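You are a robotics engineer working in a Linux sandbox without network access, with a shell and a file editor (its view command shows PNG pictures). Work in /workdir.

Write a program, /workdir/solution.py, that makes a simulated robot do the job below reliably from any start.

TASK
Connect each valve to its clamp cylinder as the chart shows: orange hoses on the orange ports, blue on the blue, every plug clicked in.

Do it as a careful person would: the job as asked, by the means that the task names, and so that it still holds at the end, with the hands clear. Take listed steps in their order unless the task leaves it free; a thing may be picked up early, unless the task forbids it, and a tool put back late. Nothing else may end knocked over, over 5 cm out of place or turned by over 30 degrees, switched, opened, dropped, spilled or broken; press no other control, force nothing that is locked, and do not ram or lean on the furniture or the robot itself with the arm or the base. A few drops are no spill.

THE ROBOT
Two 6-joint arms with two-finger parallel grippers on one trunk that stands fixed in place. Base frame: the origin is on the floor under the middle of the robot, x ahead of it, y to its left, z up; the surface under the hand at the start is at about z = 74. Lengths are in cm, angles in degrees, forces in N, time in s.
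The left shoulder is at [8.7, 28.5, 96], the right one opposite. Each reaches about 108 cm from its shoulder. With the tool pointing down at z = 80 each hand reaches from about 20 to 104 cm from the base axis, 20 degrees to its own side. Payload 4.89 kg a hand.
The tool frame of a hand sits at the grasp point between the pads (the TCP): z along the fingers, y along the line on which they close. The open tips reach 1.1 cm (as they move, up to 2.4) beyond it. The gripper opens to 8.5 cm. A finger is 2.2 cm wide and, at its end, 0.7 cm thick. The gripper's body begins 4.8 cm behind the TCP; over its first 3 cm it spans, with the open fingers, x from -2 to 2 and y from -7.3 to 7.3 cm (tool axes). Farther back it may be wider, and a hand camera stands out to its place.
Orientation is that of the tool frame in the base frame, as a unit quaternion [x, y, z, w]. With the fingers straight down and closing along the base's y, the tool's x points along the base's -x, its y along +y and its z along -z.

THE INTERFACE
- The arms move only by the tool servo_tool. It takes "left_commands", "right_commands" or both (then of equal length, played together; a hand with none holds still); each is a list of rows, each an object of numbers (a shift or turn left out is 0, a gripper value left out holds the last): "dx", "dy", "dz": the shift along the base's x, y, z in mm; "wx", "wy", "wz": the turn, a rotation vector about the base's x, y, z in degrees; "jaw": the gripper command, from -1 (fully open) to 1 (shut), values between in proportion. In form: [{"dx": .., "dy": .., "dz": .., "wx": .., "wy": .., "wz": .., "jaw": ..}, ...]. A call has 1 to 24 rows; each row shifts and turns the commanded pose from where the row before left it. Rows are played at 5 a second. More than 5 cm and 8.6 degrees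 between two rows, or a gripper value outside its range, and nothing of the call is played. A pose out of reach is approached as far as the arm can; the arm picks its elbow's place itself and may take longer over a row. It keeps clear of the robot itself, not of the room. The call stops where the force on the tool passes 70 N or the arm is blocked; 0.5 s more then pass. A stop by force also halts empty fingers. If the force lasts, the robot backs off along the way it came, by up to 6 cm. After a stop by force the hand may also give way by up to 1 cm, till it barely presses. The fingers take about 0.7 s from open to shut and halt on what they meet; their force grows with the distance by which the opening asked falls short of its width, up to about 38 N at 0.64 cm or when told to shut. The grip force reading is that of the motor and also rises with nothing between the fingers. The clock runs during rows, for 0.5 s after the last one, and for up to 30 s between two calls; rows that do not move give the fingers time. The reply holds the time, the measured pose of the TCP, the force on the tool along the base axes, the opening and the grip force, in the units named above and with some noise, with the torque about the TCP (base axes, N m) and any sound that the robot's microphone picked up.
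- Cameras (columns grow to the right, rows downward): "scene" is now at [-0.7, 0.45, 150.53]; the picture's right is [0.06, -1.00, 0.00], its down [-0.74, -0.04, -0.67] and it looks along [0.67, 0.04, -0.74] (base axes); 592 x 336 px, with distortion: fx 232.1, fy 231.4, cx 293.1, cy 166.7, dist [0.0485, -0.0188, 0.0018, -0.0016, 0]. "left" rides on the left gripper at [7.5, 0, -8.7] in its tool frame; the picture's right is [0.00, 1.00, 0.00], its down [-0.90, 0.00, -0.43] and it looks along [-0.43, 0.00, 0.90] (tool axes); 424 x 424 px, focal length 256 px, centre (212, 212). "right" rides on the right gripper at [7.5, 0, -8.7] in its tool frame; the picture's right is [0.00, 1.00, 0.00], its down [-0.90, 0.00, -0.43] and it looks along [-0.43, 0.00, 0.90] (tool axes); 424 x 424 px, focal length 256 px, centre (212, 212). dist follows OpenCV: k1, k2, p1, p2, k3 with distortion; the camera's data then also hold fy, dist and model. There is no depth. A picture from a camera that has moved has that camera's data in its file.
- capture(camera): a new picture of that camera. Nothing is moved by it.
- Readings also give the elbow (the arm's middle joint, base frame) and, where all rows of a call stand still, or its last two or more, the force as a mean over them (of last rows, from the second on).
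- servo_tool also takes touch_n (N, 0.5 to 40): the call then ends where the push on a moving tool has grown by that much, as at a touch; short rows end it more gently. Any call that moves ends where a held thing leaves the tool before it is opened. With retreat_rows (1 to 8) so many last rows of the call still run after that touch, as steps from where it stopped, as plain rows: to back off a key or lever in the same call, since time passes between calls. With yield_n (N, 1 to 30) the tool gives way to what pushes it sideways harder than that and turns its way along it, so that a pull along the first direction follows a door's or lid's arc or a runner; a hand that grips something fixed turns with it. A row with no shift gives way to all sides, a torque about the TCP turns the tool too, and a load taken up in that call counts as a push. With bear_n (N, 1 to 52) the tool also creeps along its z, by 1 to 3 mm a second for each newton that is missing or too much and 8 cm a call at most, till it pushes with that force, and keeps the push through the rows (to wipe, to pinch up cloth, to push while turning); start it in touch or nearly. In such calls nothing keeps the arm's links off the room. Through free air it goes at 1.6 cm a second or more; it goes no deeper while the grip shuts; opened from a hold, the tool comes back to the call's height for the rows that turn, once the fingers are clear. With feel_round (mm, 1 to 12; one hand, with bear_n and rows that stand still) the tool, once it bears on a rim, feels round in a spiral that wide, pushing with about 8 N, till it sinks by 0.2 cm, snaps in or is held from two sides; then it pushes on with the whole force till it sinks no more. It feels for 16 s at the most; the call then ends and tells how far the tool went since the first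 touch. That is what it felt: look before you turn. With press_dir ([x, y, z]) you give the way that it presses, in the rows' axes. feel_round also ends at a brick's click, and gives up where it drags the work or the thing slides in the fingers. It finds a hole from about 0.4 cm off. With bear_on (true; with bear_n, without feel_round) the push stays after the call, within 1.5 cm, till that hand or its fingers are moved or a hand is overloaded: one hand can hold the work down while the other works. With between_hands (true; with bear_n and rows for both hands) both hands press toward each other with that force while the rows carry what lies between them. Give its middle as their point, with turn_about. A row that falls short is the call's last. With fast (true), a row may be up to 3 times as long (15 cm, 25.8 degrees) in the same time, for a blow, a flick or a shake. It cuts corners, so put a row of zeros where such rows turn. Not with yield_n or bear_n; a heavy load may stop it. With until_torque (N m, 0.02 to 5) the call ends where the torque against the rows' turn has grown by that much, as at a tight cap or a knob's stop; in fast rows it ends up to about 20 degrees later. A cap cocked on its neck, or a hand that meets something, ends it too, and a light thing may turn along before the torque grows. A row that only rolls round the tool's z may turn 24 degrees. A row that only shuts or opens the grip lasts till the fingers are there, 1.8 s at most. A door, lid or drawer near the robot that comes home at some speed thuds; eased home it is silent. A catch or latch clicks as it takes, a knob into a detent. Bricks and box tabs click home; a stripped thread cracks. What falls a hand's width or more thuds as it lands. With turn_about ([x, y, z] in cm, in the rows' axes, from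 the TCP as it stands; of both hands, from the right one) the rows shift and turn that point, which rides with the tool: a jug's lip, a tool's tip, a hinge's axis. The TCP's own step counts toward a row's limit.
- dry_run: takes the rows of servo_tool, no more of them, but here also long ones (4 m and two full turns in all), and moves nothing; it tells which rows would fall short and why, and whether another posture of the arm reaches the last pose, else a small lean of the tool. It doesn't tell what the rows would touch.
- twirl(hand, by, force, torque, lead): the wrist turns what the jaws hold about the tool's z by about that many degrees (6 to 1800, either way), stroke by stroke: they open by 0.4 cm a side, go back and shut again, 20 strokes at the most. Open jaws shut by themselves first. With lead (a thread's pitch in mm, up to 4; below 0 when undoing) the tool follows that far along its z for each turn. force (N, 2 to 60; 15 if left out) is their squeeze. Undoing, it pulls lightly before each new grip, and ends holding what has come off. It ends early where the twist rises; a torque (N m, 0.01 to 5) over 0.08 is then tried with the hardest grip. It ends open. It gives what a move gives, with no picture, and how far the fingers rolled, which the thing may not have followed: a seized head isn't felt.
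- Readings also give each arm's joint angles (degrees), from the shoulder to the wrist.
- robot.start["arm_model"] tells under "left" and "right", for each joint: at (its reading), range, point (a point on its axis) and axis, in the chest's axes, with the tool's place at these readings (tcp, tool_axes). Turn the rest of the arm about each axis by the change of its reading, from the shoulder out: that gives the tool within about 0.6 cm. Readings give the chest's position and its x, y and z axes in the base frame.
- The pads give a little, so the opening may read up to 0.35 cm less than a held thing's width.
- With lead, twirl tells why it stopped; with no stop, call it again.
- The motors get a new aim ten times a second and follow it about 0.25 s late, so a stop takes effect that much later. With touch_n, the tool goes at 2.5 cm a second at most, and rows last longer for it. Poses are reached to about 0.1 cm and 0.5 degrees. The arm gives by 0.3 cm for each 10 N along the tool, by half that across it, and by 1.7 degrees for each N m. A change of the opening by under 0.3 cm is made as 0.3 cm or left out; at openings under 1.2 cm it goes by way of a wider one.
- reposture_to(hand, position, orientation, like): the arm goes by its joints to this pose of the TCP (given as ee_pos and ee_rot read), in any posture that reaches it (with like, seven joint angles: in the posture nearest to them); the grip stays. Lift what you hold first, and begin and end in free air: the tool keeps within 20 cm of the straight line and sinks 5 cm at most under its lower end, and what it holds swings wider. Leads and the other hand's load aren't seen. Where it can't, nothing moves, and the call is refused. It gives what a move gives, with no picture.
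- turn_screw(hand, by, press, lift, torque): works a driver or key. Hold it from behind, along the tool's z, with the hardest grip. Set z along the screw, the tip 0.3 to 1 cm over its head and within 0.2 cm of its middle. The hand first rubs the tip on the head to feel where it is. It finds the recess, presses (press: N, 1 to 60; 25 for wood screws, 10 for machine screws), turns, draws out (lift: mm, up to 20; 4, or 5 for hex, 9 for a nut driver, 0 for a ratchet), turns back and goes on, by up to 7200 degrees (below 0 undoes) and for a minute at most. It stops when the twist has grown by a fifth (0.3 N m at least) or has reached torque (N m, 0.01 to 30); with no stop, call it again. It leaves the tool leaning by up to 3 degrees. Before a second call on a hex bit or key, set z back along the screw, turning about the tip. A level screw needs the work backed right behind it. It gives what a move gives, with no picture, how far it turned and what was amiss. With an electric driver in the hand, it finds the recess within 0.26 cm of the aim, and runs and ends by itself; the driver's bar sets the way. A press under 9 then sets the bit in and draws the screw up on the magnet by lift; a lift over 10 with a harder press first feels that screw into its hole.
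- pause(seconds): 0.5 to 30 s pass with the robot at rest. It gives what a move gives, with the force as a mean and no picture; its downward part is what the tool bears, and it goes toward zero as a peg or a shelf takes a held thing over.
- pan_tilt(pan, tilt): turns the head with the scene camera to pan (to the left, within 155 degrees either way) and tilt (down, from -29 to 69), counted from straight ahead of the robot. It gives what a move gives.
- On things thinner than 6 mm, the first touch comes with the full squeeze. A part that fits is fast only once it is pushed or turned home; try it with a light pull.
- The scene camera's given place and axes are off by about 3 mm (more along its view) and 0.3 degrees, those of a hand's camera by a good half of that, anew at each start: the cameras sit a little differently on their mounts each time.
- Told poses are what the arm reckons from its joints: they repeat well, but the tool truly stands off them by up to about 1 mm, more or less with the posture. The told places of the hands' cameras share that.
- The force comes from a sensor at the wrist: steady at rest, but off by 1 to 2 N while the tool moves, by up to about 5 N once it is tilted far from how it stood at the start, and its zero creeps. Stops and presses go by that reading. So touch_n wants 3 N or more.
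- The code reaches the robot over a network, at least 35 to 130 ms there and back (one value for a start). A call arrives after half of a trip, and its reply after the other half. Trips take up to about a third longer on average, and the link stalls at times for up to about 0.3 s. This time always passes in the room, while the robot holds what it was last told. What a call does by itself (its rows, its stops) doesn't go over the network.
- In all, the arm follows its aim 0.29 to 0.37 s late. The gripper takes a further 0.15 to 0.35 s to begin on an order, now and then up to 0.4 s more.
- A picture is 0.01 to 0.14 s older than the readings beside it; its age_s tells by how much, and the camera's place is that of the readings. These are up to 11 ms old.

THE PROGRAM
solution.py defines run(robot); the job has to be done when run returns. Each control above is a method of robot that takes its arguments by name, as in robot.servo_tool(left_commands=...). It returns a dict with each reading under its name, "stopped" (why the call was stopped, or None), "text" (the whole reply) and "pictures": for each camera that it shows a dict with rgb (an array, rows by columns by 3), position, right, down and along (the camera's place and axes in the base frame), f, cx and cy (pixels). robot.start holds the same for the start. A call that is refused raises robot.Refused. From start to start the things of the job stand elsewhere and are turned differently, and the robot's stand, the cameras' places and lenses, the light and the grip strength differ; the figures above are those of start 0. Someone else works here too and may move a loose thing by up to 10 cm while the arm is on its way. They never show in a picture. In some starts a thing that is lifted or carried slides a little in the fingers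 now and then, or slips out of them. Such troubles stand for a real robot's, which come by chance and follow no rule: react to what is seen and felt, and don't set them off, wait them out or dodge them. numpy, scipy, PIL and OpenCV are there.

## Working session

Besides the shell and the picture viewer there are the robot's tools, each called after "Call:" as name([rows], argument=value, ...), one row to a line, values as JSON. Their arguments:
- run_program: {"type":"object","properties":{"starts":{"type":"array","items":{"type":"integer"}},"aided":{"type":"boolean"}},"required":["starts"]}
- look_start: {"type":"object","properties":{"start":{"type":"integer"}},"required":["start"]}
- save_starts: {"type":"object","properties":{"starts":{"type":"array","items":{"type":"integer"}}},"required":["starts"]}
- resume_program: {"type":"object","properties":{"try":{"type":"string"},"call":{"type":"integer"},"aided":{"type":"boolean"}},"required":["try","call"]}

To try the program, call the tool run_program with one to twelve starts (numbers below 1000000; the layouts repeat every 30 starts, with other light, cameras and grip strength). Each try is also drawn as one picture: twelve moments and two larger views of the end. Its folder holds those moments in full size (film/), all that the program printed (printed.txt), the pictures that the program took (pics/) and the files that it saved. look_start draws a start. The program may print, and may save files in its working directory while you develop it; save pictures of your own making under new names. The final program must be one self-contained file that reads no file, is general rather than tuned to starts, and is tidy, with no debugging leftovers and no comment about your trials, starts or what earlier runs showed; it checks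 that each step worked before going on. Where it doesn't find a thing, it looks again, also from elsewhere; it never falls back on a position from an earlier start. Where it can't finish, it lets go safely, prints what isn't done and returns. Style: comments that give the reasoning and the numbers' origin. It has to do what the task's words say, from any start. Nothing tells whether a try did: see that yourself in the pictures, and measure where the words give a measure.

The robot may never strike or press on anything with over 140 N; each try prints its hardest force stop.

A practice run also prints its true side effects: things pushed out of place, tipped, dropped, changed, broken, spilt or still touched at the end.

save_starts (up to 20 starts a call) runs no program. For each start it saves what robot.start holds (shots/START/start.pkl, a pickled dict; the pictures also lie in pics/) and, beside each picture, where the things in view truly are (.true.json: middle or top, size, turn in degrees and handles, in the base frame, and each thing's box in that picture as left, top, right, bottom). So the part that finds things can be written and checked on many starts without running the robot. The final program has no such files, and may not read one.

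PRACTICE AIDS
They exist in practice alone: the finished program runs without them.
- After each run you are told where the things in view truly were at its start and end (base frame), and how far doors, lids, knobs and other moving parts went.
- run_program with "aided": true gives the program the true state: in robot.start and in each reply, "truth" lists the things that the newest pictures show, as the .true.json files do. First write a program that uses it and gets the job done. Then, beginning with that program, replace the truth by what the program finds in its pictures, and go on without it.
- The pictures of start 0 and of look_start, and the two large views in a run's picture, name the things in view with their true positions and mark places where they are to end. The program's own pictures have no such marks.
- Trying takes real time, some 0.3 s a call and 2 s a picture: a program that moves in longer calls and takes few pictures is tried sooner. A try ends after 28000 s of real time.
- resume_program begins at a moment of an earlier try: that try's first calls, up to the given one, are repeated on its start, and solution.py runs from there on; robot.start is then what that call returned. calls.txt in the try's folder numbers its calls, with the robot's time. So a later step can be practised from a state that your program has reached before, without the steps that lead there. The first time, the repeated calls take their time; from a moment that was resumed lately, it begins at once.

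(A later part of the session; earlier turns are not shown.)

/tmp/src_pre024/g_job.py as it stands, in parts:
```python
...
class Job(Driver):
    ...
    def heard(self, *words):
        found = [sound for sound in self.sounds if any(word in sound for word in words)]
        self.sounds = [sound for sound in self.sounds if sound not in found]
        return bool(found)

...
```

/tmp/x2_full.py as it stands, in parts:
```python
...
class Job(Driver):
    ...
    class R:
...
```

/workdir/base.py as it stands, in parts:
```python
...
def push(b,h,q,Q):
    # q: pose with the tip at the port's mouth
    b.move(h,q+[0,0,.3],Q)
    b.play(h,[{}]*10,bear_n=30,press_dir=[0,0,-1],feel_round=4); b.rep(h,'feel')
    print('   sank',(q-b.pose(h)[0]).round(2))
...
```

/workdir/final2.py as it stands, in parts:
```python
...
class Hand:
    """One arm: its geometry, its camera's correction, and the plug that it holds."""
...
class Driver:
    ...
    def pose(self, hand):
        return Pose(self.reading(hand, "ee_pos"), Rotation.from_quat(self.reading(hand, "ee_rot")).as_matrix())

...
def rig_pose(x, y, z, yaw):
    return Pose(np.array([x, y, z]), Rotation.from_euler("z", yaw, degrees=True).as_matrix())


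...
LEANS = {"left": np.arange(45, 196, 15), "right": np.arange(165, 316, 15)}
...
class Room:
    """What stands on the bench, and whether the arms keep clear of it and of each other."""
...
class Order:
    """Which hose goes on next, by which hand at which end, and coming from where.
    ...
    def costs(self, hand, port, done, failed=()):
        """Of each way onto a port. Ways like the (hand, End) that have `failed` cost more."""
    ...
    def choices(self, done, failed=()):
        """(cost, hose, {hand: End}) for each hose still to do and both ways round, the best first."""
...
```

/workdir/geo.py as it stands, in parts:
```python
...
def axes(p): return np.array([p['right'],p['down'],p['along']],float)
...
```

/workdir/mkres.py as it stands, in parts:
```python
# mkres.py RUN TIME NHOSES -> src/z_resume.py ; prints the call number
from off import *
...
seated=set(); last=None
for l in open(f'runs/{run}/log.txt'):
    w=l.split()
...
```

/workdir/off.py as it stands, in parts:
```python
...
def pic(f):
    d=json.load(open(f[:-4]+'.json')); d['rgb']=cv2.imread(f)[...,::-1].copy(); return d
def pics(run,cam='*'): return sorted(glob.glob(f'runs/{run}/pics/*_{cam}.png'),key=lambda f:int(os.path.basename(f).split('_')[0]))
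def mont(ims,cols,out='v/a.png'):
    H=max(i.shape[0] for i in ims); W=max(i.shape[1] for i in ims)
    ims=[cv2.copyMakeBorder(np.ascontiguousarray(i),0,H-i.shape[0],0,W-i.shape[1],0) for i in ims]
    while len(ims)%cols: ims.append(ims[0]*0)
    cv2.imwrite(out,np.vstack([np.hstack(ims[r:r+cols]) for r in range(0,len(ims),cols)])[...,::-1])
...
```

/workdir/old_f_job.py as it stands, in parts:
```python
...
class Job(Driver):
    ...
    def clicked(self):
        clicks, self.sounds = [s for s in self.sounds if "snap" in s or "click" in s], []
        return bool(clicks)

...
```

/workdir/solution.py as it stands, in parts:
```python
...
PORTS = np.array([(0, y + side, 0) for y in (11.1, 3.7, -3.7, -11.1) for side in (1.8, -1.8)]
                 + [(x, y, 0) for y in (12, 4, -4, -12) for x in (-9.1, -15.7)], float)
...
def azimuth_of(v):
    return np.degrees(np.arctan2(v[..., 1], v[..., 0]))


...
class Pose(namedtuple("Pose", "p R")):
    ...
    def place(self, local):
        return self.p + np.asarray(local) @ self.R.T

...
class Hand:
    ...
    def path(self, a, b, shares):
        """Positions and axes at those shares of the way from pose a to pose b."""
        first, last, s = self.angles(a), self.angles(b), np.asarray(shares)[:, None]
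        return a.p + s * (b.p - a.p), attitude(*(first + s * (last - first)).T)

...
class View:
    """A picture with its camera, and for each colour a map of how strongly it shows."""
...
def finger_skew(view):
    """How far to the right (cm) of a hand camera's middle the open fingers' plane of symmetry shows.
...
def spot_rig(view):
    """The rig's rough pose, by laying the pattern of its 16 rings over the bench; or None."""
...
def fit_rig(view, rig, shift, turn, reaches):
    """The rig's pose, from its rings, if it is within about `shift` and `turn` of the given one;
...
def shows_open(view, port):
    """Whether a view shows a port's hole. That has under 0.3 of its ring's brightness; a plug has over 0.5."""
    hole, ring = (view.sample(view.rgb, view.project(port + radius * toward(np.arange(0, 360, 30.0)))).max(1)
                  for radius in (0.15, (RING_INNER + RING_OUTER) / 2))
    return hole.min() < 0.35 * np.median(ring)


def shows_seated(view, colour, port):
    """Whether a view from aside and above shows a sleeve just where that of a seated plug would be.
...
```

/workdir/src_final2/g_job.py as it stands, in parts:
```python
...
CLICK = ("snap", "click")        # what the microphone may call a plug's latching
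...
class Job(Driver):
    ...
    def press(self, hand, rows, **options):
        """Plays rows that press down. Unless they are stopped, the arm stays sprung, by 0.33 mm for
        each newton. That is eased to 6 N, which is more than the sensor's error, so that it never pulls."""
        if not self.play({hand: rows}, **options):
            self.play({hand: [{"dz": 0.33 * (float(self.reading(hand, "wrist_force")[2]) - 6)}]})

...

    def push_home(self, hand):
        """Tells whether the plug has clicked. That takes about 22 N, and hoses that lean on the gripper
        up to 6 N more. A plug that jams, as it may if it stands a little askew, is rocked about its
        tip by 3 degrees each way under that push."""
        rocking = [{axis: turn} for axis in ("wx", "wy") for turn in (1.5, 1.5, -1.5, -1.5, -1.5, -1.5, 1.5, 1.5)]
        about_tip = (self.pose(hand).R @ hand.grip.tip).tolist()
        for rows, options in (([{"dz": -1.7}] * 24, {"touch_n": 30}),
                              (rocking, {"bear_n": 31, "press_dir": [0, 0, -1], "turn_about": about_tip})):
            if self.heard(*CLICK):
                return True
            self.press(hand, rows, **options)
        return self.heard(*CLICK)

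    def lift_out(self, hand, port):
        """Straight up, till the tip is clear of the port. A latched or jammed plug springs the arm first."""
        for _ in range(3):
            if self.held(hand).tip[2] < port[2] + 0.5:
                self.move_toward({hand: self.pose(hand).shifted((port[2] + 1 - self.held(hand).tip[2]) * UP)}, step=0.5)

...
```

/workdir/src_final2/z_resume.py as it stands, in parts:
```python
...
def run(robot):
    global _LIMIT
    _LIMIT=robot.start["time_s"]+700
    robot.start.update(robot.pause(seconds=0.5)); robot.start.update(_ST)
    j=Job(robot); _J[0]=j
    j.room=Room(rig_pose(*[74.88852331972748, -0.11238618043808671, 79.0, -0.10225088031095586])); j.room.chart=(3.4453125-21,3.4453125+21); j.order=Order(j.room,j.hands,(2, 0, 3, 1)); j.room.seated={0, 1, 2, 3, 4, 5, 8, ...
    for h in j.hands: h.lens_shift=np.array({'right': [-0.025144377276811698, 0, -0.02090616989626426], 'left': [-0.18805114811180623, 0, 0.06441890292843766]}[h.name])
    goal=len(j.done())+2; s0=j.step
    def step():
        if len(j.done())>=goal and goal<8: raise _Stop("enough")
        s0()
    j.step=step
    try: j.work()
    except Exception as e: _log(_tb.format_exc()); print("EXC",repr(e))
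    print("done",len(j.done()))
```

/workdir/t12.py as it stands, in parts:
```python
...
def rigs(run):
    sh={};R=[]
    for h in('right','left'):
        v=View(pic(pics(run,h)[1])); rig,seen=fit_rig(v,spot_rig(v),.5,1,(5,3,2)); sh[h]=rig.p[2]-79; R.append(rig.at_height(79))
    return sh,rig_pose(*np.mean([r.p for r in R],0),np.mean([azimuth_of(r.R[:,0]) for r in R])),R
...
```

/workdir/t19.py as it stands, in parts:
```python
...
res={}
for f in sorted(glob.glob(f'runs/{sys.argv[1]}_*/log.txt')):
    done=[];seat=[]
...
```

```bash
cd /workdir && sed -n 198,216p runs/052_start140/calls.txt | awk '{printf "%s:%s:%s ",$1,$2,substr($4,1,3)}'; echo; grep -h -B12 "TROUBLE in plug_in" runs/046_*/log.txt runs/051_*/log.txt runs/037_*/log.txt | grep -E "touch_n': (19|30)|bear_n|TROUBLE|plug_in " | cut -c1-190 | sed -E "s/stopped in row ([0-9]+) \((left|right) hand\)/r\1/" | head -70
```

```text
198:384.8:ser 199:388.7:ser 200:392.6:ser 201:392.7:cap 202:392.8:cap 203:393.7:dry 204:393.7:dry 205:396.2:ser 206:396.3:cap 207:396.6:dry 208:398.1:ser 209:398.1:cap 210:398.6:dry 211:399.6:ser 212:402.4:ser 213:403.6:ser 214:405.1:ser 215:410.6:ser 216:414.7:ser 
 475.2    play right {'bear_n': 18, 'press_dir': [0, 0, -1]} | None |  F [-5.2 -6.6 17.8] tip [-0.02 -1.66 -1.34]
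 476.1 plug_in 
 476.1 plug_in left (14,165,0) port off [ 0.06 -0.06  0.06]
 480.4    play left {'touch_n': 19} | r11 touch |  F [0.3 0.3 0.5] tip [ -8.94 -12.08   0.05]
 485.9    play left {'touch_n': 19} | r12 touch |  F [ 1.1 -0.2  0.8] tip [ -8.63 -12.14  -0.04]
 491.4    play left {'touch_n': 19} | r12 touch |  F [-0.3  0.3  0.5] tip [ -9.26 -11.97   0.02]
 496.9    play left {'touch_n': 19} | r11 touch |  F [0.2 0.2 1. ] tip [ -9.07 -12.26   0.04]
 502.3    play left {'touch_n': 19} | r11 touch |  F [-0.1  0.3  0.8] tip [ -8.96 -11.85   0.03]
 508.5    play left {'touch_n': 19} | r15 touch |  F [ 2.6 -0.6  0.7] tip [ -8.3  -12.23  -0.31]
 511.8    play left {'touch_n': 30} | r13 touch |  F [ 2.6 -0.6 -0.6] tip [ -8.3  -12.24  -0.5 ]
 515.7    play left ['bear_n', 'press_dir', 'turn_about'] | None |  F [ 1.9  2.7 29.8] tip [ -8.25 -12.24  -0.59]
 516.5   TROUBLE in plug_in : the plug did not click in
 382.1 plug_in 
 382.1 plug_in left (0,120,0) port off [-0.04  0.16 -0.24]
 386.6    play left {'touch_n': 19} | r11 touch |  F [-0.2 -0.9  0.3] tip [ 0.03 13.   -0.17]
 392.5    play left {'touch_n': 19} | r15 touch |  F [ 0.6 -0.2 -0.5] tip [ 0.18 12.88 -0.87]
 395.5    play left {'touch_n': 30} | r12 touch |  F [ 0.6 -0.5  1.9] tip [ 0.18 12.86 -0.89]
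 399.4    play left ['bear_n', 'press_dir', 'turn_about'] | None |  F [-3.6  4.5 29.1] tip [ 0.16 12.91 -1.2 ]
 400.3   TROUBLE in plug_in : the plug did not click in
 633.5 plug_in 
 633.5 plug_in left (15,150,0) port off [-0.02  0.05 -0.04]
 638.0    play left {'touch_n': 19} | r11 touch |  F [2.1 0.2 1.5] tip [-15.61 -12.01  -0.07]
 644.2    play left {'touch_n': 19} | r15 touch |  F [0.5 1.2 1.4] tip [-15.36 -12.04  -0.75]
 647.2    play left {'touch_n': 30} | r12 touch |  F [1.  0.1 1.7] tip [-15.41 -12.02  -0.75]
 651.1    play left ['bear_n', 'press_dir', 'turn_about'] | None |  F [-2.5  5.8 29.6] tip [-15.4  -12.04  -0.97]
 652.1   TROUBLE in plug_in : the plug did not click in
 642.1 plug_in 
 642.1 plug_in left (14,165,0) port off [ 0.02 -0.28  0.12]
 646.6    play left {'touch_n': 19} | r12 touch |  F [0.7 0.7 2.9] tip [ -8.91 -12.32   0.12]
 652.6    play left {'touch_n': 19} | r14 touch |  F [-1.1  0.8  3. ] tip [ -8.72 -12.32  -0.56]
 656.5    play left {'touch_n': 30} | r16 touch |  F [-2.4  2.2  1. ] tip [ -8.61 -12.36  -1.1 ]
 660.4    play left ['bear_n', 'press_dir', 'turn_about'] | None |  F [-6.6  6.9 29.1] tip [ -8.55 -12.4   -1.39]
 661.3   TROUBLE in plug_in : the plug did not click in
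 363.1 plug_in 
 363.1 plug_in left (0,120,0) port off [ 0.09 -0.5   0.13]
 367.1    play left {'touch_n': 19} | r10 touch |  F [-0.7 -0.7  2.1] tip [ 0.06 12.36  0.28]
 372.1    play left {'touch_n': 19} | r10 touch |  F [-0.3 -0.4  2.1] tip [ 0.24 12.19  0.25]
 377.1    play left {'touch_n': 19} | r10 touch |  F [-0.5 -1.   2.2] tip [-0.04 12.61  0.28]
 382.1    play left {'touch_n': 19} | r10 touch |  F [-0.8 -0.7  2. ] tip [-0.07 12.32  0.27]
 387.1    play left {'touch_n': 19} | r10 touch |  F [-0.4 -0.9  2.5] tip [ 0.29 12.48  0.27]
 392.6    play left {'touch_n': 19} | r12 touch |  F [-1.1 -1.1  0.1] tip [ 0.34 11.92 -0.43]
 395.5    play left {'touch_n': 30} | r12 touch |  F [-1.  -1.   3.2] tip [ 0.36 11.92 -0.45]
 399.4    play left ['bear_n', 'press_dir', 'turn_about'] | None |  F [-8.3  0.5 29.3] tip [ 0.32 11.96 -0.6 ]
 400.4   TROUBLE in plug_in : the plug did not click in
 383.2 plug_in 
 383.2 plug_in left (0,120,0) port off [ 0.    0.1  -0.01]
 387.9    play left {'touch_n': 19} | r11 touch |  F [-1.  -1.2  0.8] tip [ 0.02 13.01 -0.02]
 394.1    play left {'touch_n': 19} | r13 touch |  F [-0.1 -0.5 -0.8] tip [ 0.18 12.72 -0.73]
 397.2    play left {'touch_n': 30} | r12 touch |  F [ 0.  -1.4  0. ] tip [ 0.25 12.69 -0.89]
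 401.2    play left ['bear_n', 'press_dir', 'turn_about'] | None |  F [-6.9  0.6 30.5] tip [ 0.2  12.74 -1.3 ]
 402.2   TROUBLE in plug_in : the plug did not click in
 691.0 plug_in 
 691.0 plug_in left (11,165,0) port off [ 0.03  0.2  -0.22]
 695.3    play left {'touch_n': 19} | r10 touch |  F [1.7 3.3 1. ] tip [-15.62   4.13  -0.11]
 700.7    play left {'touch_n': 19} | r13 touch |  F [ 1.5  1.3 -0.2] tip [-15.35   4.    -0.81]
 703.5    play left {'touch_n': 30} | r11 touch |  F [0.9 0.9 0.9] tip [-15.36   4.03  -0.85]
 707.3    play left ['bear_n', 'press_dir', 'turn_about'] | None |  F [-4.9  4.2 28.3] tip [-15.42   4.02  -1.12]
 708.2   TROUBLE in plug_in : the plug did not click in
1174.8 plug_in 
1174.8 plug_in right (6,270,0) port off [ 0.05 -0.02 -0.06]
1178.9    play right {'touch_n': 19} | r10 touch |  F [-0.4  0.2  1.8] tip [ 0.07 -9.22  0.04]
1183.7    play right {'touch_n': 19} | r10 touch |  F [-0.4  1.   1.9] tip [ 0.   -9.08 -0.  ]
1188.5    play right {'touch_n': 19} | r9 touch |  F [0.  1.1 0.8] tip [ 0.1  -9.53  0.04]
1193.2    play right {'touch_n': 19} | r9 touch |  F [0.2 0.4 0.8] tip [ 0.33 -9.26  0.06]
1198.0    play right {'touch_n': 19} | r10 touch |  F [-0.5  0.3  1.5] tip [-0.1  -9.2   0.05]
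1203.3    play right {'touch_n': 19} | r12 touch |  F [-0.1 -2.7  1.5] tip [ 0.04 -8.9  -0.64]
1205.8    play right {'touch_n': 30} | r10 touch |  F [-0.9 -2.4  4.5] tip [ 0.05 -8.9  -0.66]
1209.7    play right ['bear_n', 'press_dir', 'turn_about'] | None |  F [-4.9 -4.1 30.2] tip [ 0.09 -8.98 -0.8 ]
1210.5   TROUBLE in plug_in : the plug did not click in
 189.4    play left {'touch_n': 30} | r14 touch | snap F [-0.2  2.   5. ] tip [ 0.08  9.08 -1.39]
```

```bash
cd /workdir && python - <<'E'
s=open('mkres.py').read()
s=s.replace("for l in open(f'runs/{run}/log.txt'):","if len(sys.argv)>4: seated=set(eval(sys.argv[4]))\nfor l in ([] if len(sys.argv)>4 else open(f'runs/{run}/log.txt')):")
open('mkres.py','w').write(s)
p='src/g_job.py'; s=open(p).read()
old=s[s.index('    def push_home'):s.index('    def lift_out')]
new='''    def push_home(self, hand):
        """Tells whether the plug has clicked. That takes about 22 N, and hoses that lean on the gripper
        up to 6 N more. A plug that jams, as it may if it stands a little askew, is rocked about its
        tip by 3 degrees each way under that push. The last, firmer push is for a hose that has got
        under a finger and bears part of it; that may shift the plug in the pads, so it isn't used sooner."""
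        rocking = [{axis: turn} for axis in ("wx", "wy") for turn in (1.5, 1.5, -1.5, -1.5, -1.5, -1.5, 1.5, 1.5)]
        bearing = {"press_dir": [0, 0, -1], "turn_about": (self.pose(hand).R @ hand.grip.tip).tolist()}
        for rows, options in (([{"dz": -1.7}] * 24, {"touch_n": 30}),
                              (rocking, {"bear_n": 31, **bearing}), (rocking, {"bear_n": 48, **bearing})):
            if self.heard(*CLICK):
                return True
            self.press(hand, rows, **options)
        return self.heard(*CLICK)

'''
open(p,'w').write(s.replace(old,new))
E
./build.sh; python mkres.py 052_start140 392.6 1 "[2,8,3,9]"; sed -i 's/+700/+260/; s/    goal=len/    j.flat_grip_holds=False\n    goal=len/' src/z_resume.py; ./build.sh "src/y_debug.py src/z_resume.py"; python -c "import solution"
```

```text
['200', '392.6', 's', 'servo_tool']
[2, 3, 8, 9] [79.9   5.02 79.    0.07] {'right': [0.046212500992819754, 0, -0.15672883660593584], 'left': [-0.04522293375954469, 0, 0.039777371028506536]}
```

Call:
resume_program(try="052_start140", call=200)

```text
start 140: the program ran to its end; ended at 597 s after 110 calls; force stops 0; side effects: none; picture: runs/054_start140/film.png
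truly, at the start (base frame, cm): orange air hose middle [42.0, -23.0, 74.4]; orange hose plug middle [43.2, -11.8, 74.8], turned -18.0 degrees; orange hose plug middle [47.6, -13.3, 74.8], turned -18.0 degrees; blue air hose middle [56.6, 41.4, 74.4]; blue hose plug middle [54.4, 30.4, 74.8], turned -180.0 degrees; blue hose plug middle [59.0, 30.5, 74.8], turned -180.0 degrees; orange air hose middle [63.8, 41.5, 74.4]; orange hose plug middle [63.3, 30.3, 74.8], turned -171.0 degrees; orange hose plug middle [67.8, 31.0, 74.8], turned -171.0 degrees; blue air hose middle [56.5, -28.1, 75.2]; blue hose plug middle [51.1, -19.0, 74.9], turned -140.0 degrees; blue hose plug middle [53.1, -17.7, 74.9], turned -170.0 degrees; orange air hose middle [62.5, -26.0, 74.4]; orange hose plug middle [63.2, -14.6, 74.8], turned -15.0 degrees; orange hose plug middle [67.9, -16.3, 74.8], turned -15.0 degrees; blue air hose middle [72.0, 43.6, 74.4]
truly, at the end (base frame, cm): orange air hose middle [79.0, 14.9, 84.9]; orange hose plug middle [79.9, 10.5, 80.2], turned 133.0 degrees; orange hose plug middle [70.8, 17.0, 80.1], turned 178.0 degrees; blue air hose middle [72.4, 7.5, 89.9]; blue hose plug middle [79.9, 14.3, 80.1], turned 45.0 degrees; blue hose plug middle [64.2, 1.0, 80.1], turned 58.0 degrees; orange air hose middle [63.9, 41.5, 74.4]; orange hose plug middle [63.3, 30.3, 74.8], turned -173.0 degrees; orange hose plug middle [67.8, 31.0, 74.8], turned -171.0 degrees; blue air hose middle [57.2, -27.7, 75.4]; blue hose plug middle [51.2, -18.9, 74.9], turned -139.0 degrees; blue hose plug middle [53.2, -17.6, 74.9], turned -167.0 degrees; orange air hose middle [62.5, -26.0, 74.4]; orange hose plug middle [63.2, -14.6, 74.8], turned -15.0 degrees; orange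 hose plug middle [67.9, -16.3, 74.8], turned -15.0 degrees; blue air hose middle [72.0, 43.6, 74.4]
Trouble: the plug did not click in
EXC _Stop('enough')
done 3
```

```bash
cd /workdir && cut -c1-200 runs/054_start140/log.txt | sed -E "s/stopped in row ([0-9]+) \((left|right) hand\)/r\1/" | grep -v "touch_n': 5\|touch_n': 10"; ls runs
```

```text
 393.7 pick 
 393.7 search 
 393.7   -> (Pick(0.1,Loose(Plug[54.34 31.19 74.8 ][ 0. -1. -0.],1,side-1,w1,x0),left,Grasp(0.0,slant36,[-0.57  0.    1.89],3.2)),[2])
 393.7 take 
 422.9   grip left Plug[-0.54 -0.    1.88][0.59 0.   0.81] gap 1.61 32N off [0.05 0.03 0.06] axis [ 0.02 -1.   -0.06]
 434.0 hand_over 
 434.0 plan_hand_over 
 434.0   -> ((135,225,225,0.15),[1],Plug[44.25  2.33 86.  ][ 0.11  0.11 -0.99])
 436.5 take 
 451.7   grip right Plug[-0.06  0.    1.49][0.64 0.   0.76] gap 1.65 31N off [ 3.04 -2.32 -0.65] axis [ 0.    0.05 -1.  ]
 451.7 hand_over 
 451.7 plan_hand_over 
 451.7   -> ((225,45,135,0.15),[2],Plug[49.55  7.63 86.  ][-0.11 -0.11 -0.99])
 455.6 let_go 
 460.9 take 
 470.2   grip left Plug[-0.1 -0.   1.6][0.65 0.   0.76] gap 1.65 32N off [-1.81  0.19  2.01] axis [-0.02 -0.18 -0.98]
 470.2 connect 
 479.2   hover left F [0.9 0.4 0.5] 
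 479.2   hover right F [-2.   0.1 -1.4] 
 479.2 plug_in 
 479.2 plug_in left (1,105,4) port off [ 0.04 -0.01 -0.  ]
 483.3    play left {'touch_n': 19} | r9 touch |  F [-1.4 -0.8  4. ] tip [0.01 9.23 0.73]
 488.2    play left {'touch_n': 19} | r16 touch |  F [-1.  -0.9  3.9] tip [ 0.07  9.1  -0.64]
 491.1    play left {'touch_n': 30} | r12 touch |  F [-4.2 -1.4  4.9] tip [ 0.08  9.09 -0.69]
 495.0    play left ['bear_n', 'press_dir', 'turn_about'] | None |  F [-10.1  -1.2  32.3] tip [ 0.11  9.09 -0.86]
 499.8    play left ['bear_n', 'press_dir', 'turn_about'] | None |  F [-11.5  -2.   47.8] tip [ 0.13  9.04 -1.03]
 500.7   TROUBLE in plug_in : the plug did not click in
 500.7 recover 
 502.6   BLOCKED {'left': [0.0, -0.1, 1.0]} time_s: 502.6 left_ee_pos: [79.68, 15.23, 83.31] left_ee_rot: [0.569, 0.75, -0.204, 0.269] left_wrist_force: [-0.2, -0.5, 0.7] left_torque: [-0.08, 0.02, -0
 510.2 hand_over 
 510.2 plan_hand_over 
 510.2   -> ((270,90,135,0.13),[2],Plug[46.9   2.73 86.  ][-0.   -0.16 -0.99])
 515.0 let_go 
 520.4 take 
 531.4   grip left Plug[-0.06 -0.    1.63][ 0.64 -0.    0.77] gap 1.61 32N off [-1.47 -1.02  1.69] axis [ 0.03 -0.09 -1.  ]
 531.4 connect 
 539.2   hover left F [-0.2 -1.4  2. ] 
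 539.2   hover right F [-1.9 -0.1 -0.5] 
 539.2 plug_in 
 539.2 plug_in left (1,75,0) port off [ 0.03 -0.02  0.  ]
 544.3    play left {'touch_n': 19} | r14 touch |  F [-0.8  1.1  1.7] tip [ 0.09  9.41 -0.78]
 547.1    play left {'touch_n': 30} | r11 touch |  F [-1.4  1.1  3.4] tip [ 0.06  9.41 -0.89]
 551.0    play left ['bear_n', 'press_dir', 'turn_about'] | None | snap F [-9.4 -1.6 30.7] tip [ 0.03  9.25 -1.43]
 553.1    play left {'bear_n': 18, 'press_dir': [0, 0, -1]} | None |  F [-4.6 -1.6 18. ] tip [ 0.04  9.25 -1.44]
 554.0   SEAT left slant40 [-0.03 -0.01 -1.43]
 554.0 plug_in 
 554.0 plug_in right (13,225,0) port off [-0.05 -0.02  0.04]
 558.2    play right {'touch_n': 19} | r12 touch |  F [-1.6 -0.2  0.7] tip [-15.82  -4.02  -0.16]
 563.8    play right {'touch_n': 19} | r12 touch |  F [-1.8 -0.2 -0.2] tip [-15.61  -3.8   -0.12]
 569.9    play right {'touch_n': 19} | r15 touch |  F [-1.7  0.2  0.8] tip [-15.94  -4.26  -0.85]
 572.7    play right {'touch_n': 30} | r11 touch |  F [ 0.9  1.6 -1.1] tip [-15.86  -4.21  -1.08]
 576.6    play right ['bear_n', 'press_dir', 'turn_about'] | None | snap F [-1.8  1.4 29.1] tip [-15.69  -4.07  -1.73]
 578.8    play right {'bear_n': 18, 'press_dir': [0, 0, -1]} | None |  F [-0.8  1.2 19.3] tip [-15.71  -4.07  -1.72]
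 579.7   SEAT right slant40 [ 0.01  0.06 -1.77]
 579.7 let_go 
 597.2 Traceback (most recent call last):
  File "solution.py", line 1800, in run
    try: j.work()
         ~~~~~~^^
  File "solution.py", line 1626, in work
    self.step()
    ~~~~~~~~~^^
  File "solution.py", line 1797, in step
    if len(j.done())>=goal and goal<8: raise _Stop("enough")
                                       ^^^^^^^^^^^^^^^^^^^^^
<run_path>._Stop: enough

003_start0
004_start0
005_start0
006_start0
007_start0
008_start0
009_start0
010_start0
011_start0
012_start1
012_start2
012_start3
012_start4
013_start10
013_start12
013_start15
013_start16
013_start25
013_start27
013_start29
013_start3
013_start6
013_start7
013_start8
013_start9
014_start0
014_start12
014_start7
015_start0
015_start7
016_start0
016_start12
016_start3
016_start7
016_start9
017_start0
017_start12
017_start7
017_start9
018_start0
018_start12
018_start16
018_start27
018_start29
018_start3
018_start7
018_start9
019_start9
020_start9
021_start9
022_start9
023_start9
024_start16
024_start25
024_start29
024_start9
025_start11
025_start12
025_start15
025_start16
025_start2
025_start20
025_start22
025_start25
025_start27
025_start29
025_start7
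025_start9
026_start15
027_start0
027_start1
027_start3
027_start35
027_start36
027_start38
027_start4
027_start40
027_start43
027_start44
027_start47
027_start48
029_start38
030_start38
031_start38
032_start38
033_start4
034_start7
035_start32
035_start41
035_start42
035_start49
035_start50
035_start51
035_start52
035_start53
035_start54
035_start56
035_start58
035_start59
036_start49
036_start51
036_start53
036_start54
036_start58
036_start59
037_start60
037_start61
037_start63
037_start64
037_start65
037_start66
037_start67
037_start68
037_start69
037_start70
037_start73
037_start74
038_start68
040_start68
041_start68
042_start68
043_start68
044_start68
045_start68
046_start75
046_start76
046_start77
046_start78
046_start81
046_start83
046_start85
046_start87
046_start88
046_start89
046_start94
046_start98
048_start88
049_start88
050_start103
050_start109
050_start111
050_start113
050_start114
050_start116
050_start117
050_start118
050_start119
050_start124
050_start125
050_start128
051_start113
051_start130
051_start131
051_start132
052_start135
052_start137
052_start138
052_start140
052_start141
052_start142
052_start143
052_start146
052_start148
052_start149
052_start154
052_start158
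054_start140
```

```bash
cd /workdir && cp src_final2/g_job.py src/g_job.py && ./build.sh && cmp solution.py final2.py && cat > u5.py <<'E'
from off import *
import pickle
from solution import *
st=pickle.load(open('shots/140/start.pkl','rb'))
hands=[Hand(n,st) for n in('left','right')]
room=Room(rig_pose(79.9,5.02,79,.07)); room.chart=(-21+3,21+3)
o=Order(room,hands,(2,0,3,1))
for done in (frozenset({2,3}),frozenset({2,3,5,4})):
    print('done',set(done))
    for c,h,e in o.choices(done): print('  %.1f'%c,h,{k.name:tuple(map(int,v)) for k,v in e.items()})
    for hand in hands:
        print(hand.name,'port1'); print(LEANS[hand.name]); print(o.costs(hand,1,done).reshape(-1,3).T.round(1))
    failed=[]
    for k in range(18):
        c,h,e=next(x for x in o.choices(done,failed) if x[1]%2==1)
        print(h,[(k.name[0],)+tuple(map(int,v)) for k,v in e.items() if v.port==1],end=' ')
        failed+=[(k,v) for k,v in e.items() if v.port==1]
        if h!=1: break
    print()
E
python u5.py; cat runs/052_start148/printed.txt; awk '{d=$2-p; if (d<0.9 && $4=="servo_tool") print; p=$2}' runs/052_start148/calls.txt | head
```

```text
done {2, 3}
  5.6 1 {'left': (1, 105, 4), 'right': (13, 225, 0)}
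  14.1 4 {'left': (14, 165, 0), 'right': (4, 285, 0)}
  16.0 0 {'left': (0, 120, 0), 'right': (12, 225, 0)}
  18.1 4 {'left': (4, 165, 8), 'right': (14, 225, 0)}
  19.6 5 {'left': (15, 135, 0), 'right': (5, 285, 0)}
  24.1 6 {'left': (10, 180, 4), 'right': (6, 225, 0)}
  24.1 5 {'left': (5, 150, 0), 'right': (15, 240, 0)}
  27.5 1 {'left': (13, 135, 0), 'right': (1, 285, 8)}
  43.2 7 {'left': (11, 180, 0), 'right': (7, 225, 0)}
  46.5 6 {'left': (6, 75, 0), 'right': (10, 210, 0)}
  63.2 7 {'left': (7, 75, 0), 'right': (11, 225, 0)}
  inf 0 {'left': (12, 45, 0), 'right': (0, 165, 0)}
left port1
[ 45  60  75  90 105 120 135 150 165 180 195]
[[ inf  inf  0.6  0.8  3.1  7.7 15.6 21.7 37.3 48.9 60.5]
 [ inf  inf  0.6  0.4  0.3  1.5  9.8 16.5 35.1 40.3 53.2]
 [ inf  inf  0.8  0.6  0.5  1.2  7.3 12.8 28.  37.1 48.7]]
right port1
[165 180 195 210 225 240 255 270 285 300 315]
[[37.6 48.9 60.1 65.8 73.8 54.7 46.1 37.3  inf  inf  inf]
 [35.5 40.3 52.9 61.8 68.7 49.  39.8 30.2 23.4  inf  inf]
 [28.4 37.1 48.3 55.3 62.3 45.6 38.2 30.2 22.2  inf  inf]]
1 [('l', 1, 105, 4)] 1 [('l', 1, 75, 0)] 1 [('l', 1, 120, 8)] 1 [('l', 1, 75, 4)] 1 [('l', 1, 120, 4)] 1 [('l', 1, 90, 0)] 1 [('l', 1, 105, 8)] 1 [('l', 1, 75, 4)] 5 [] 
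done {2, 3, 4, 5}
  11.8 6 {'left': (10, 180, 4), 'right': (6, 270, 0)}
  12.4 1 {'left': (1, 105, 4), 'right': (13, 210, 0)}
  13.0 0 {'left': (0, 120, 0), 'right': (12, 165, 0)}
  34.1 7 {'left': (11, 180, 0), 'right': (7, 240, 0)}
  53.8 6 {'left': (6, 75, 4), 'right': (10, 210, 0)}
  57.9 1 {'left': (13, 135, 0), 'right': (1, 285, 4)}
  68.6 7 {'left': (7, 75, 8), 'right': (11, 225, 0)}
  inf 0 {'left': (12, 45, 0), 'right': (0, 165, 0)}
left port1
[ 45  60  75  90 105 120 135 150 165 180 195]
[[ inf  inf  0.6  0.8  3.1  7.7 15.6 21.7 37.3 48.9 60.5]
 [ inf  inf  0.6  0.4  0.3  1.5  9.8 16.5 35.1 40.3 53.2]
 [ inf  inf  0.8  0.6  0.5  1.2  7.3 12.8 28.  37.1 48.7]]
right port1
[165 180 195 210 225 240 255 270 285 300 315]
[[37.6 51.2 67.7 71.3 76.8 76.  84.3 86.1  inf  inf  inf]
 [35.5 42.6 60.4 67.3 71.7 70.3 82.7 81.  45.9  inf  inf]
 [28.4 39.3 55.9 60.8 65.4 69.8 81.2 82.1 46.9  inf  inf]]
1 [('l', 1, 105, 4)] 1 [('l', 1, 75, 0)] 1 [('l', 1, 120, 8)] 1 [('l', 1, 75, 4)] 1 [('l', 1, 120, 4)] 1 [('l', 1, 90, 0)] 1 [('l', 1, 105, 8)] 1 [('l', 1, 75, 4)] 1 [('l', 1, 150, 8)] 1 [('l', 1, 120, 4)] 1 [('l', 1, 75, 0)] 1 [('l', 1, 135, 8)] 7 [] 
The chart shows V1 to C3, V2 to C1, V3 to C4, V4 to C2
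Trouble: a move ended early: stopped in row 8 (left hand): the held thing left the tool; the commanded pose is now the measured one
All eight hoses are on, every plug clicked in.
49 103.1 s servo_tool
314 599.8 s servo_tool
319 610.9 s servo_tool
487 873.1 s servo_tool
594 1073.1 s servo_tool
```

View /workdir/runs/052_start148/film.png

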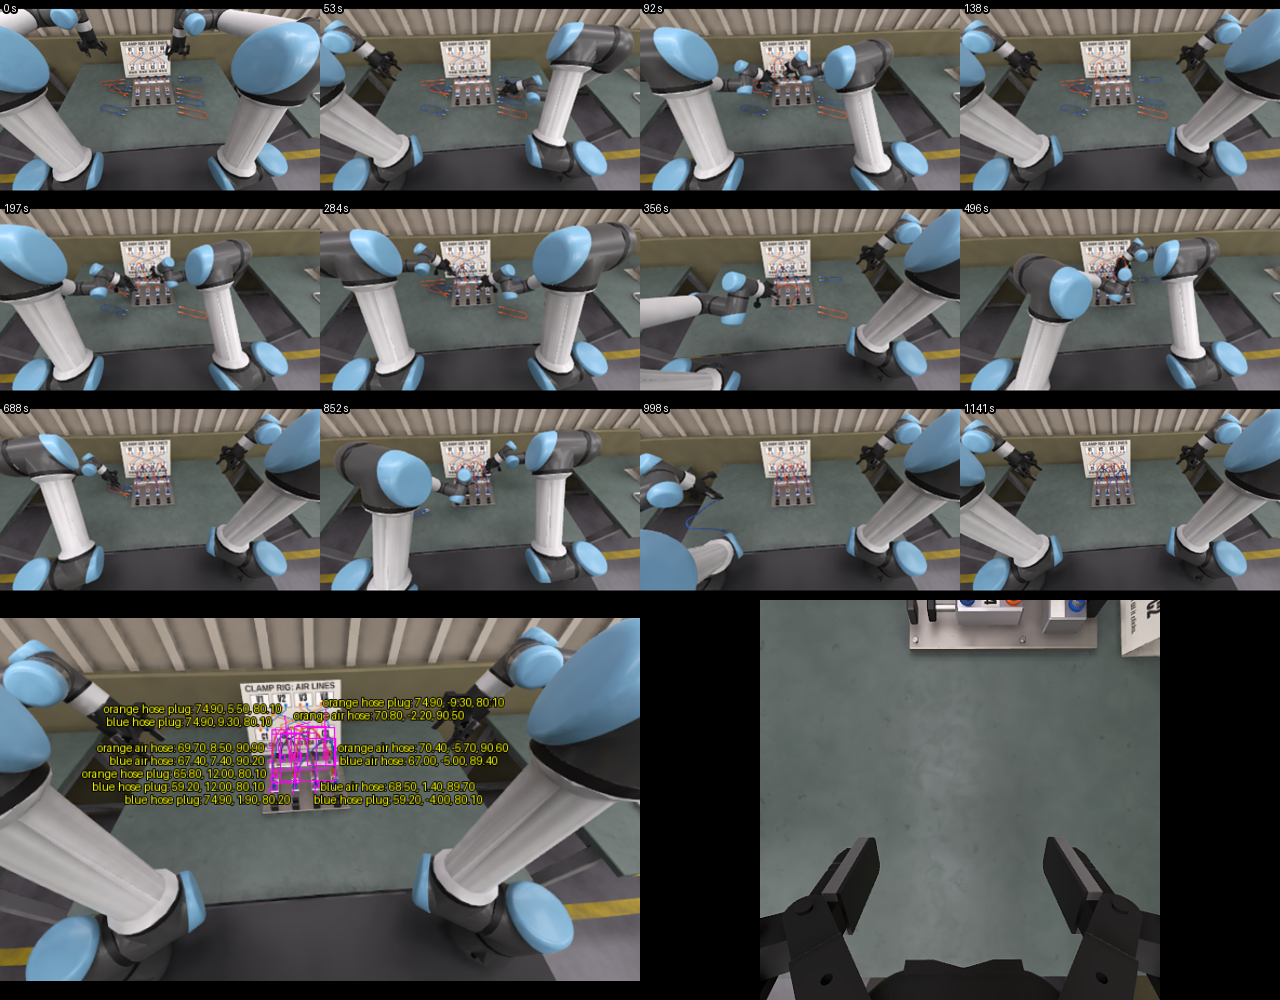

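```bash
cd /workdir && cat > u6.py <<'E'
from off import *
from solution import *
ims=[]
for run in sorted(glob.glob(f'runs/{sys.argv[1]}_*')):
    run=os.path.basename(run)
    sh={};rigs=[]
    for h in('right','left'):
        v=View(pic(pics(run,h)[1])); k=finger_skew(v); v.position-=k*v.axes[0]; r=fit_rig(v,spot_rig(v),.5,1,(5,3,2))[0]; sh[h]=np.array([-k,0,r.p[2]-79]); rigs.append(np.r_[r.p[:2],79,azimuth_of(r.R[:,0])])
    rig=rig_pose(*np.mean(rigs,0)); op=np.zeros(16,int); se=np.zeros(16,int); last=None
    for f in pics(run)[-8:]:
        v=View(pic(f)); v.position+=sh['left' if 'left' in f else 'right']@v.axes
        if abs(v.position[2]-107)>1.5: continue
        P=fit_rig(v,rig,.3,.1,(5,3,2))[0].place(PORTS)
        op+=[shows_open(v,p) for p in P]; se+=[shows_seated(v,i%2,p) for i,p in enumerate(P)]; last=v
    print(run,'open',op.max(),'seated in views',se)
    im=np.ascontiguousarray(last.rgb.astype(np.uint8)[::-1,::-1][150:424,42:382]); im=cv2.resize(im,None,fx=1.4,fy=1.4,interpolation=cv2.INTER_CUBIC)
    cv2.putText(im,run[4:],(5,20),0,.7,(255,255,0),2); ims.append(im)
mont(ims,4)
E
python u6.py 052; md5sum solution.py
```

```text
052_start135 open 0 seated in views [5 4 6 4 7 5 7 4 7 6 5 7 5 5 6 5]
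052_start137 open 0 seated in views [7 7 5 6 6 3 5 5 6 7 5 7 4 8 6 6]
052_start138 open 0 seated in views [6 3 6 6 6 4 7 4 5 6 5 7 5 6 7 7]
052_start140 open 0 seated in views [5 7 6 6 6 5 7 5 8 8 6 8 5 8 6 8]
052_start141 open 0 seated in views [6 6 7 6 6 4 7 5 7 6 5 8 6 6 7 6]
052_start142 open 0 seated in views [7 5 7 6 4 6 7 4 3 5 4 8 5 7 7 7]
052_start143 open 0 seated in views [6 6 6 6 7 5 6 5 6 7 5 7 5 7 7 7]
052_start146 open 0 seated in views [6 8 6 7 5 6 7 5 6 6 5 7 5 6 5 7]
052_start148 open 0 seated in views [6 7 7 5 5 4 7 5 7 7 5 8 6 8 5 7]
052_start149 open 0 seated in views [4 6 5 5 6 6 7 4 7 5 4 7 5 7 7 5]
052_start154 open 0 seated in views [6 6 6 7 6 7 7 6 7 7 5 7 6 8 6 8]
052_start158 open 0 seated in views [5 3 7 6 6 5 7 6 8 6 4 7 5 8 6 7]
4c8466ac321038c83ad5068077681840  solution.py
```

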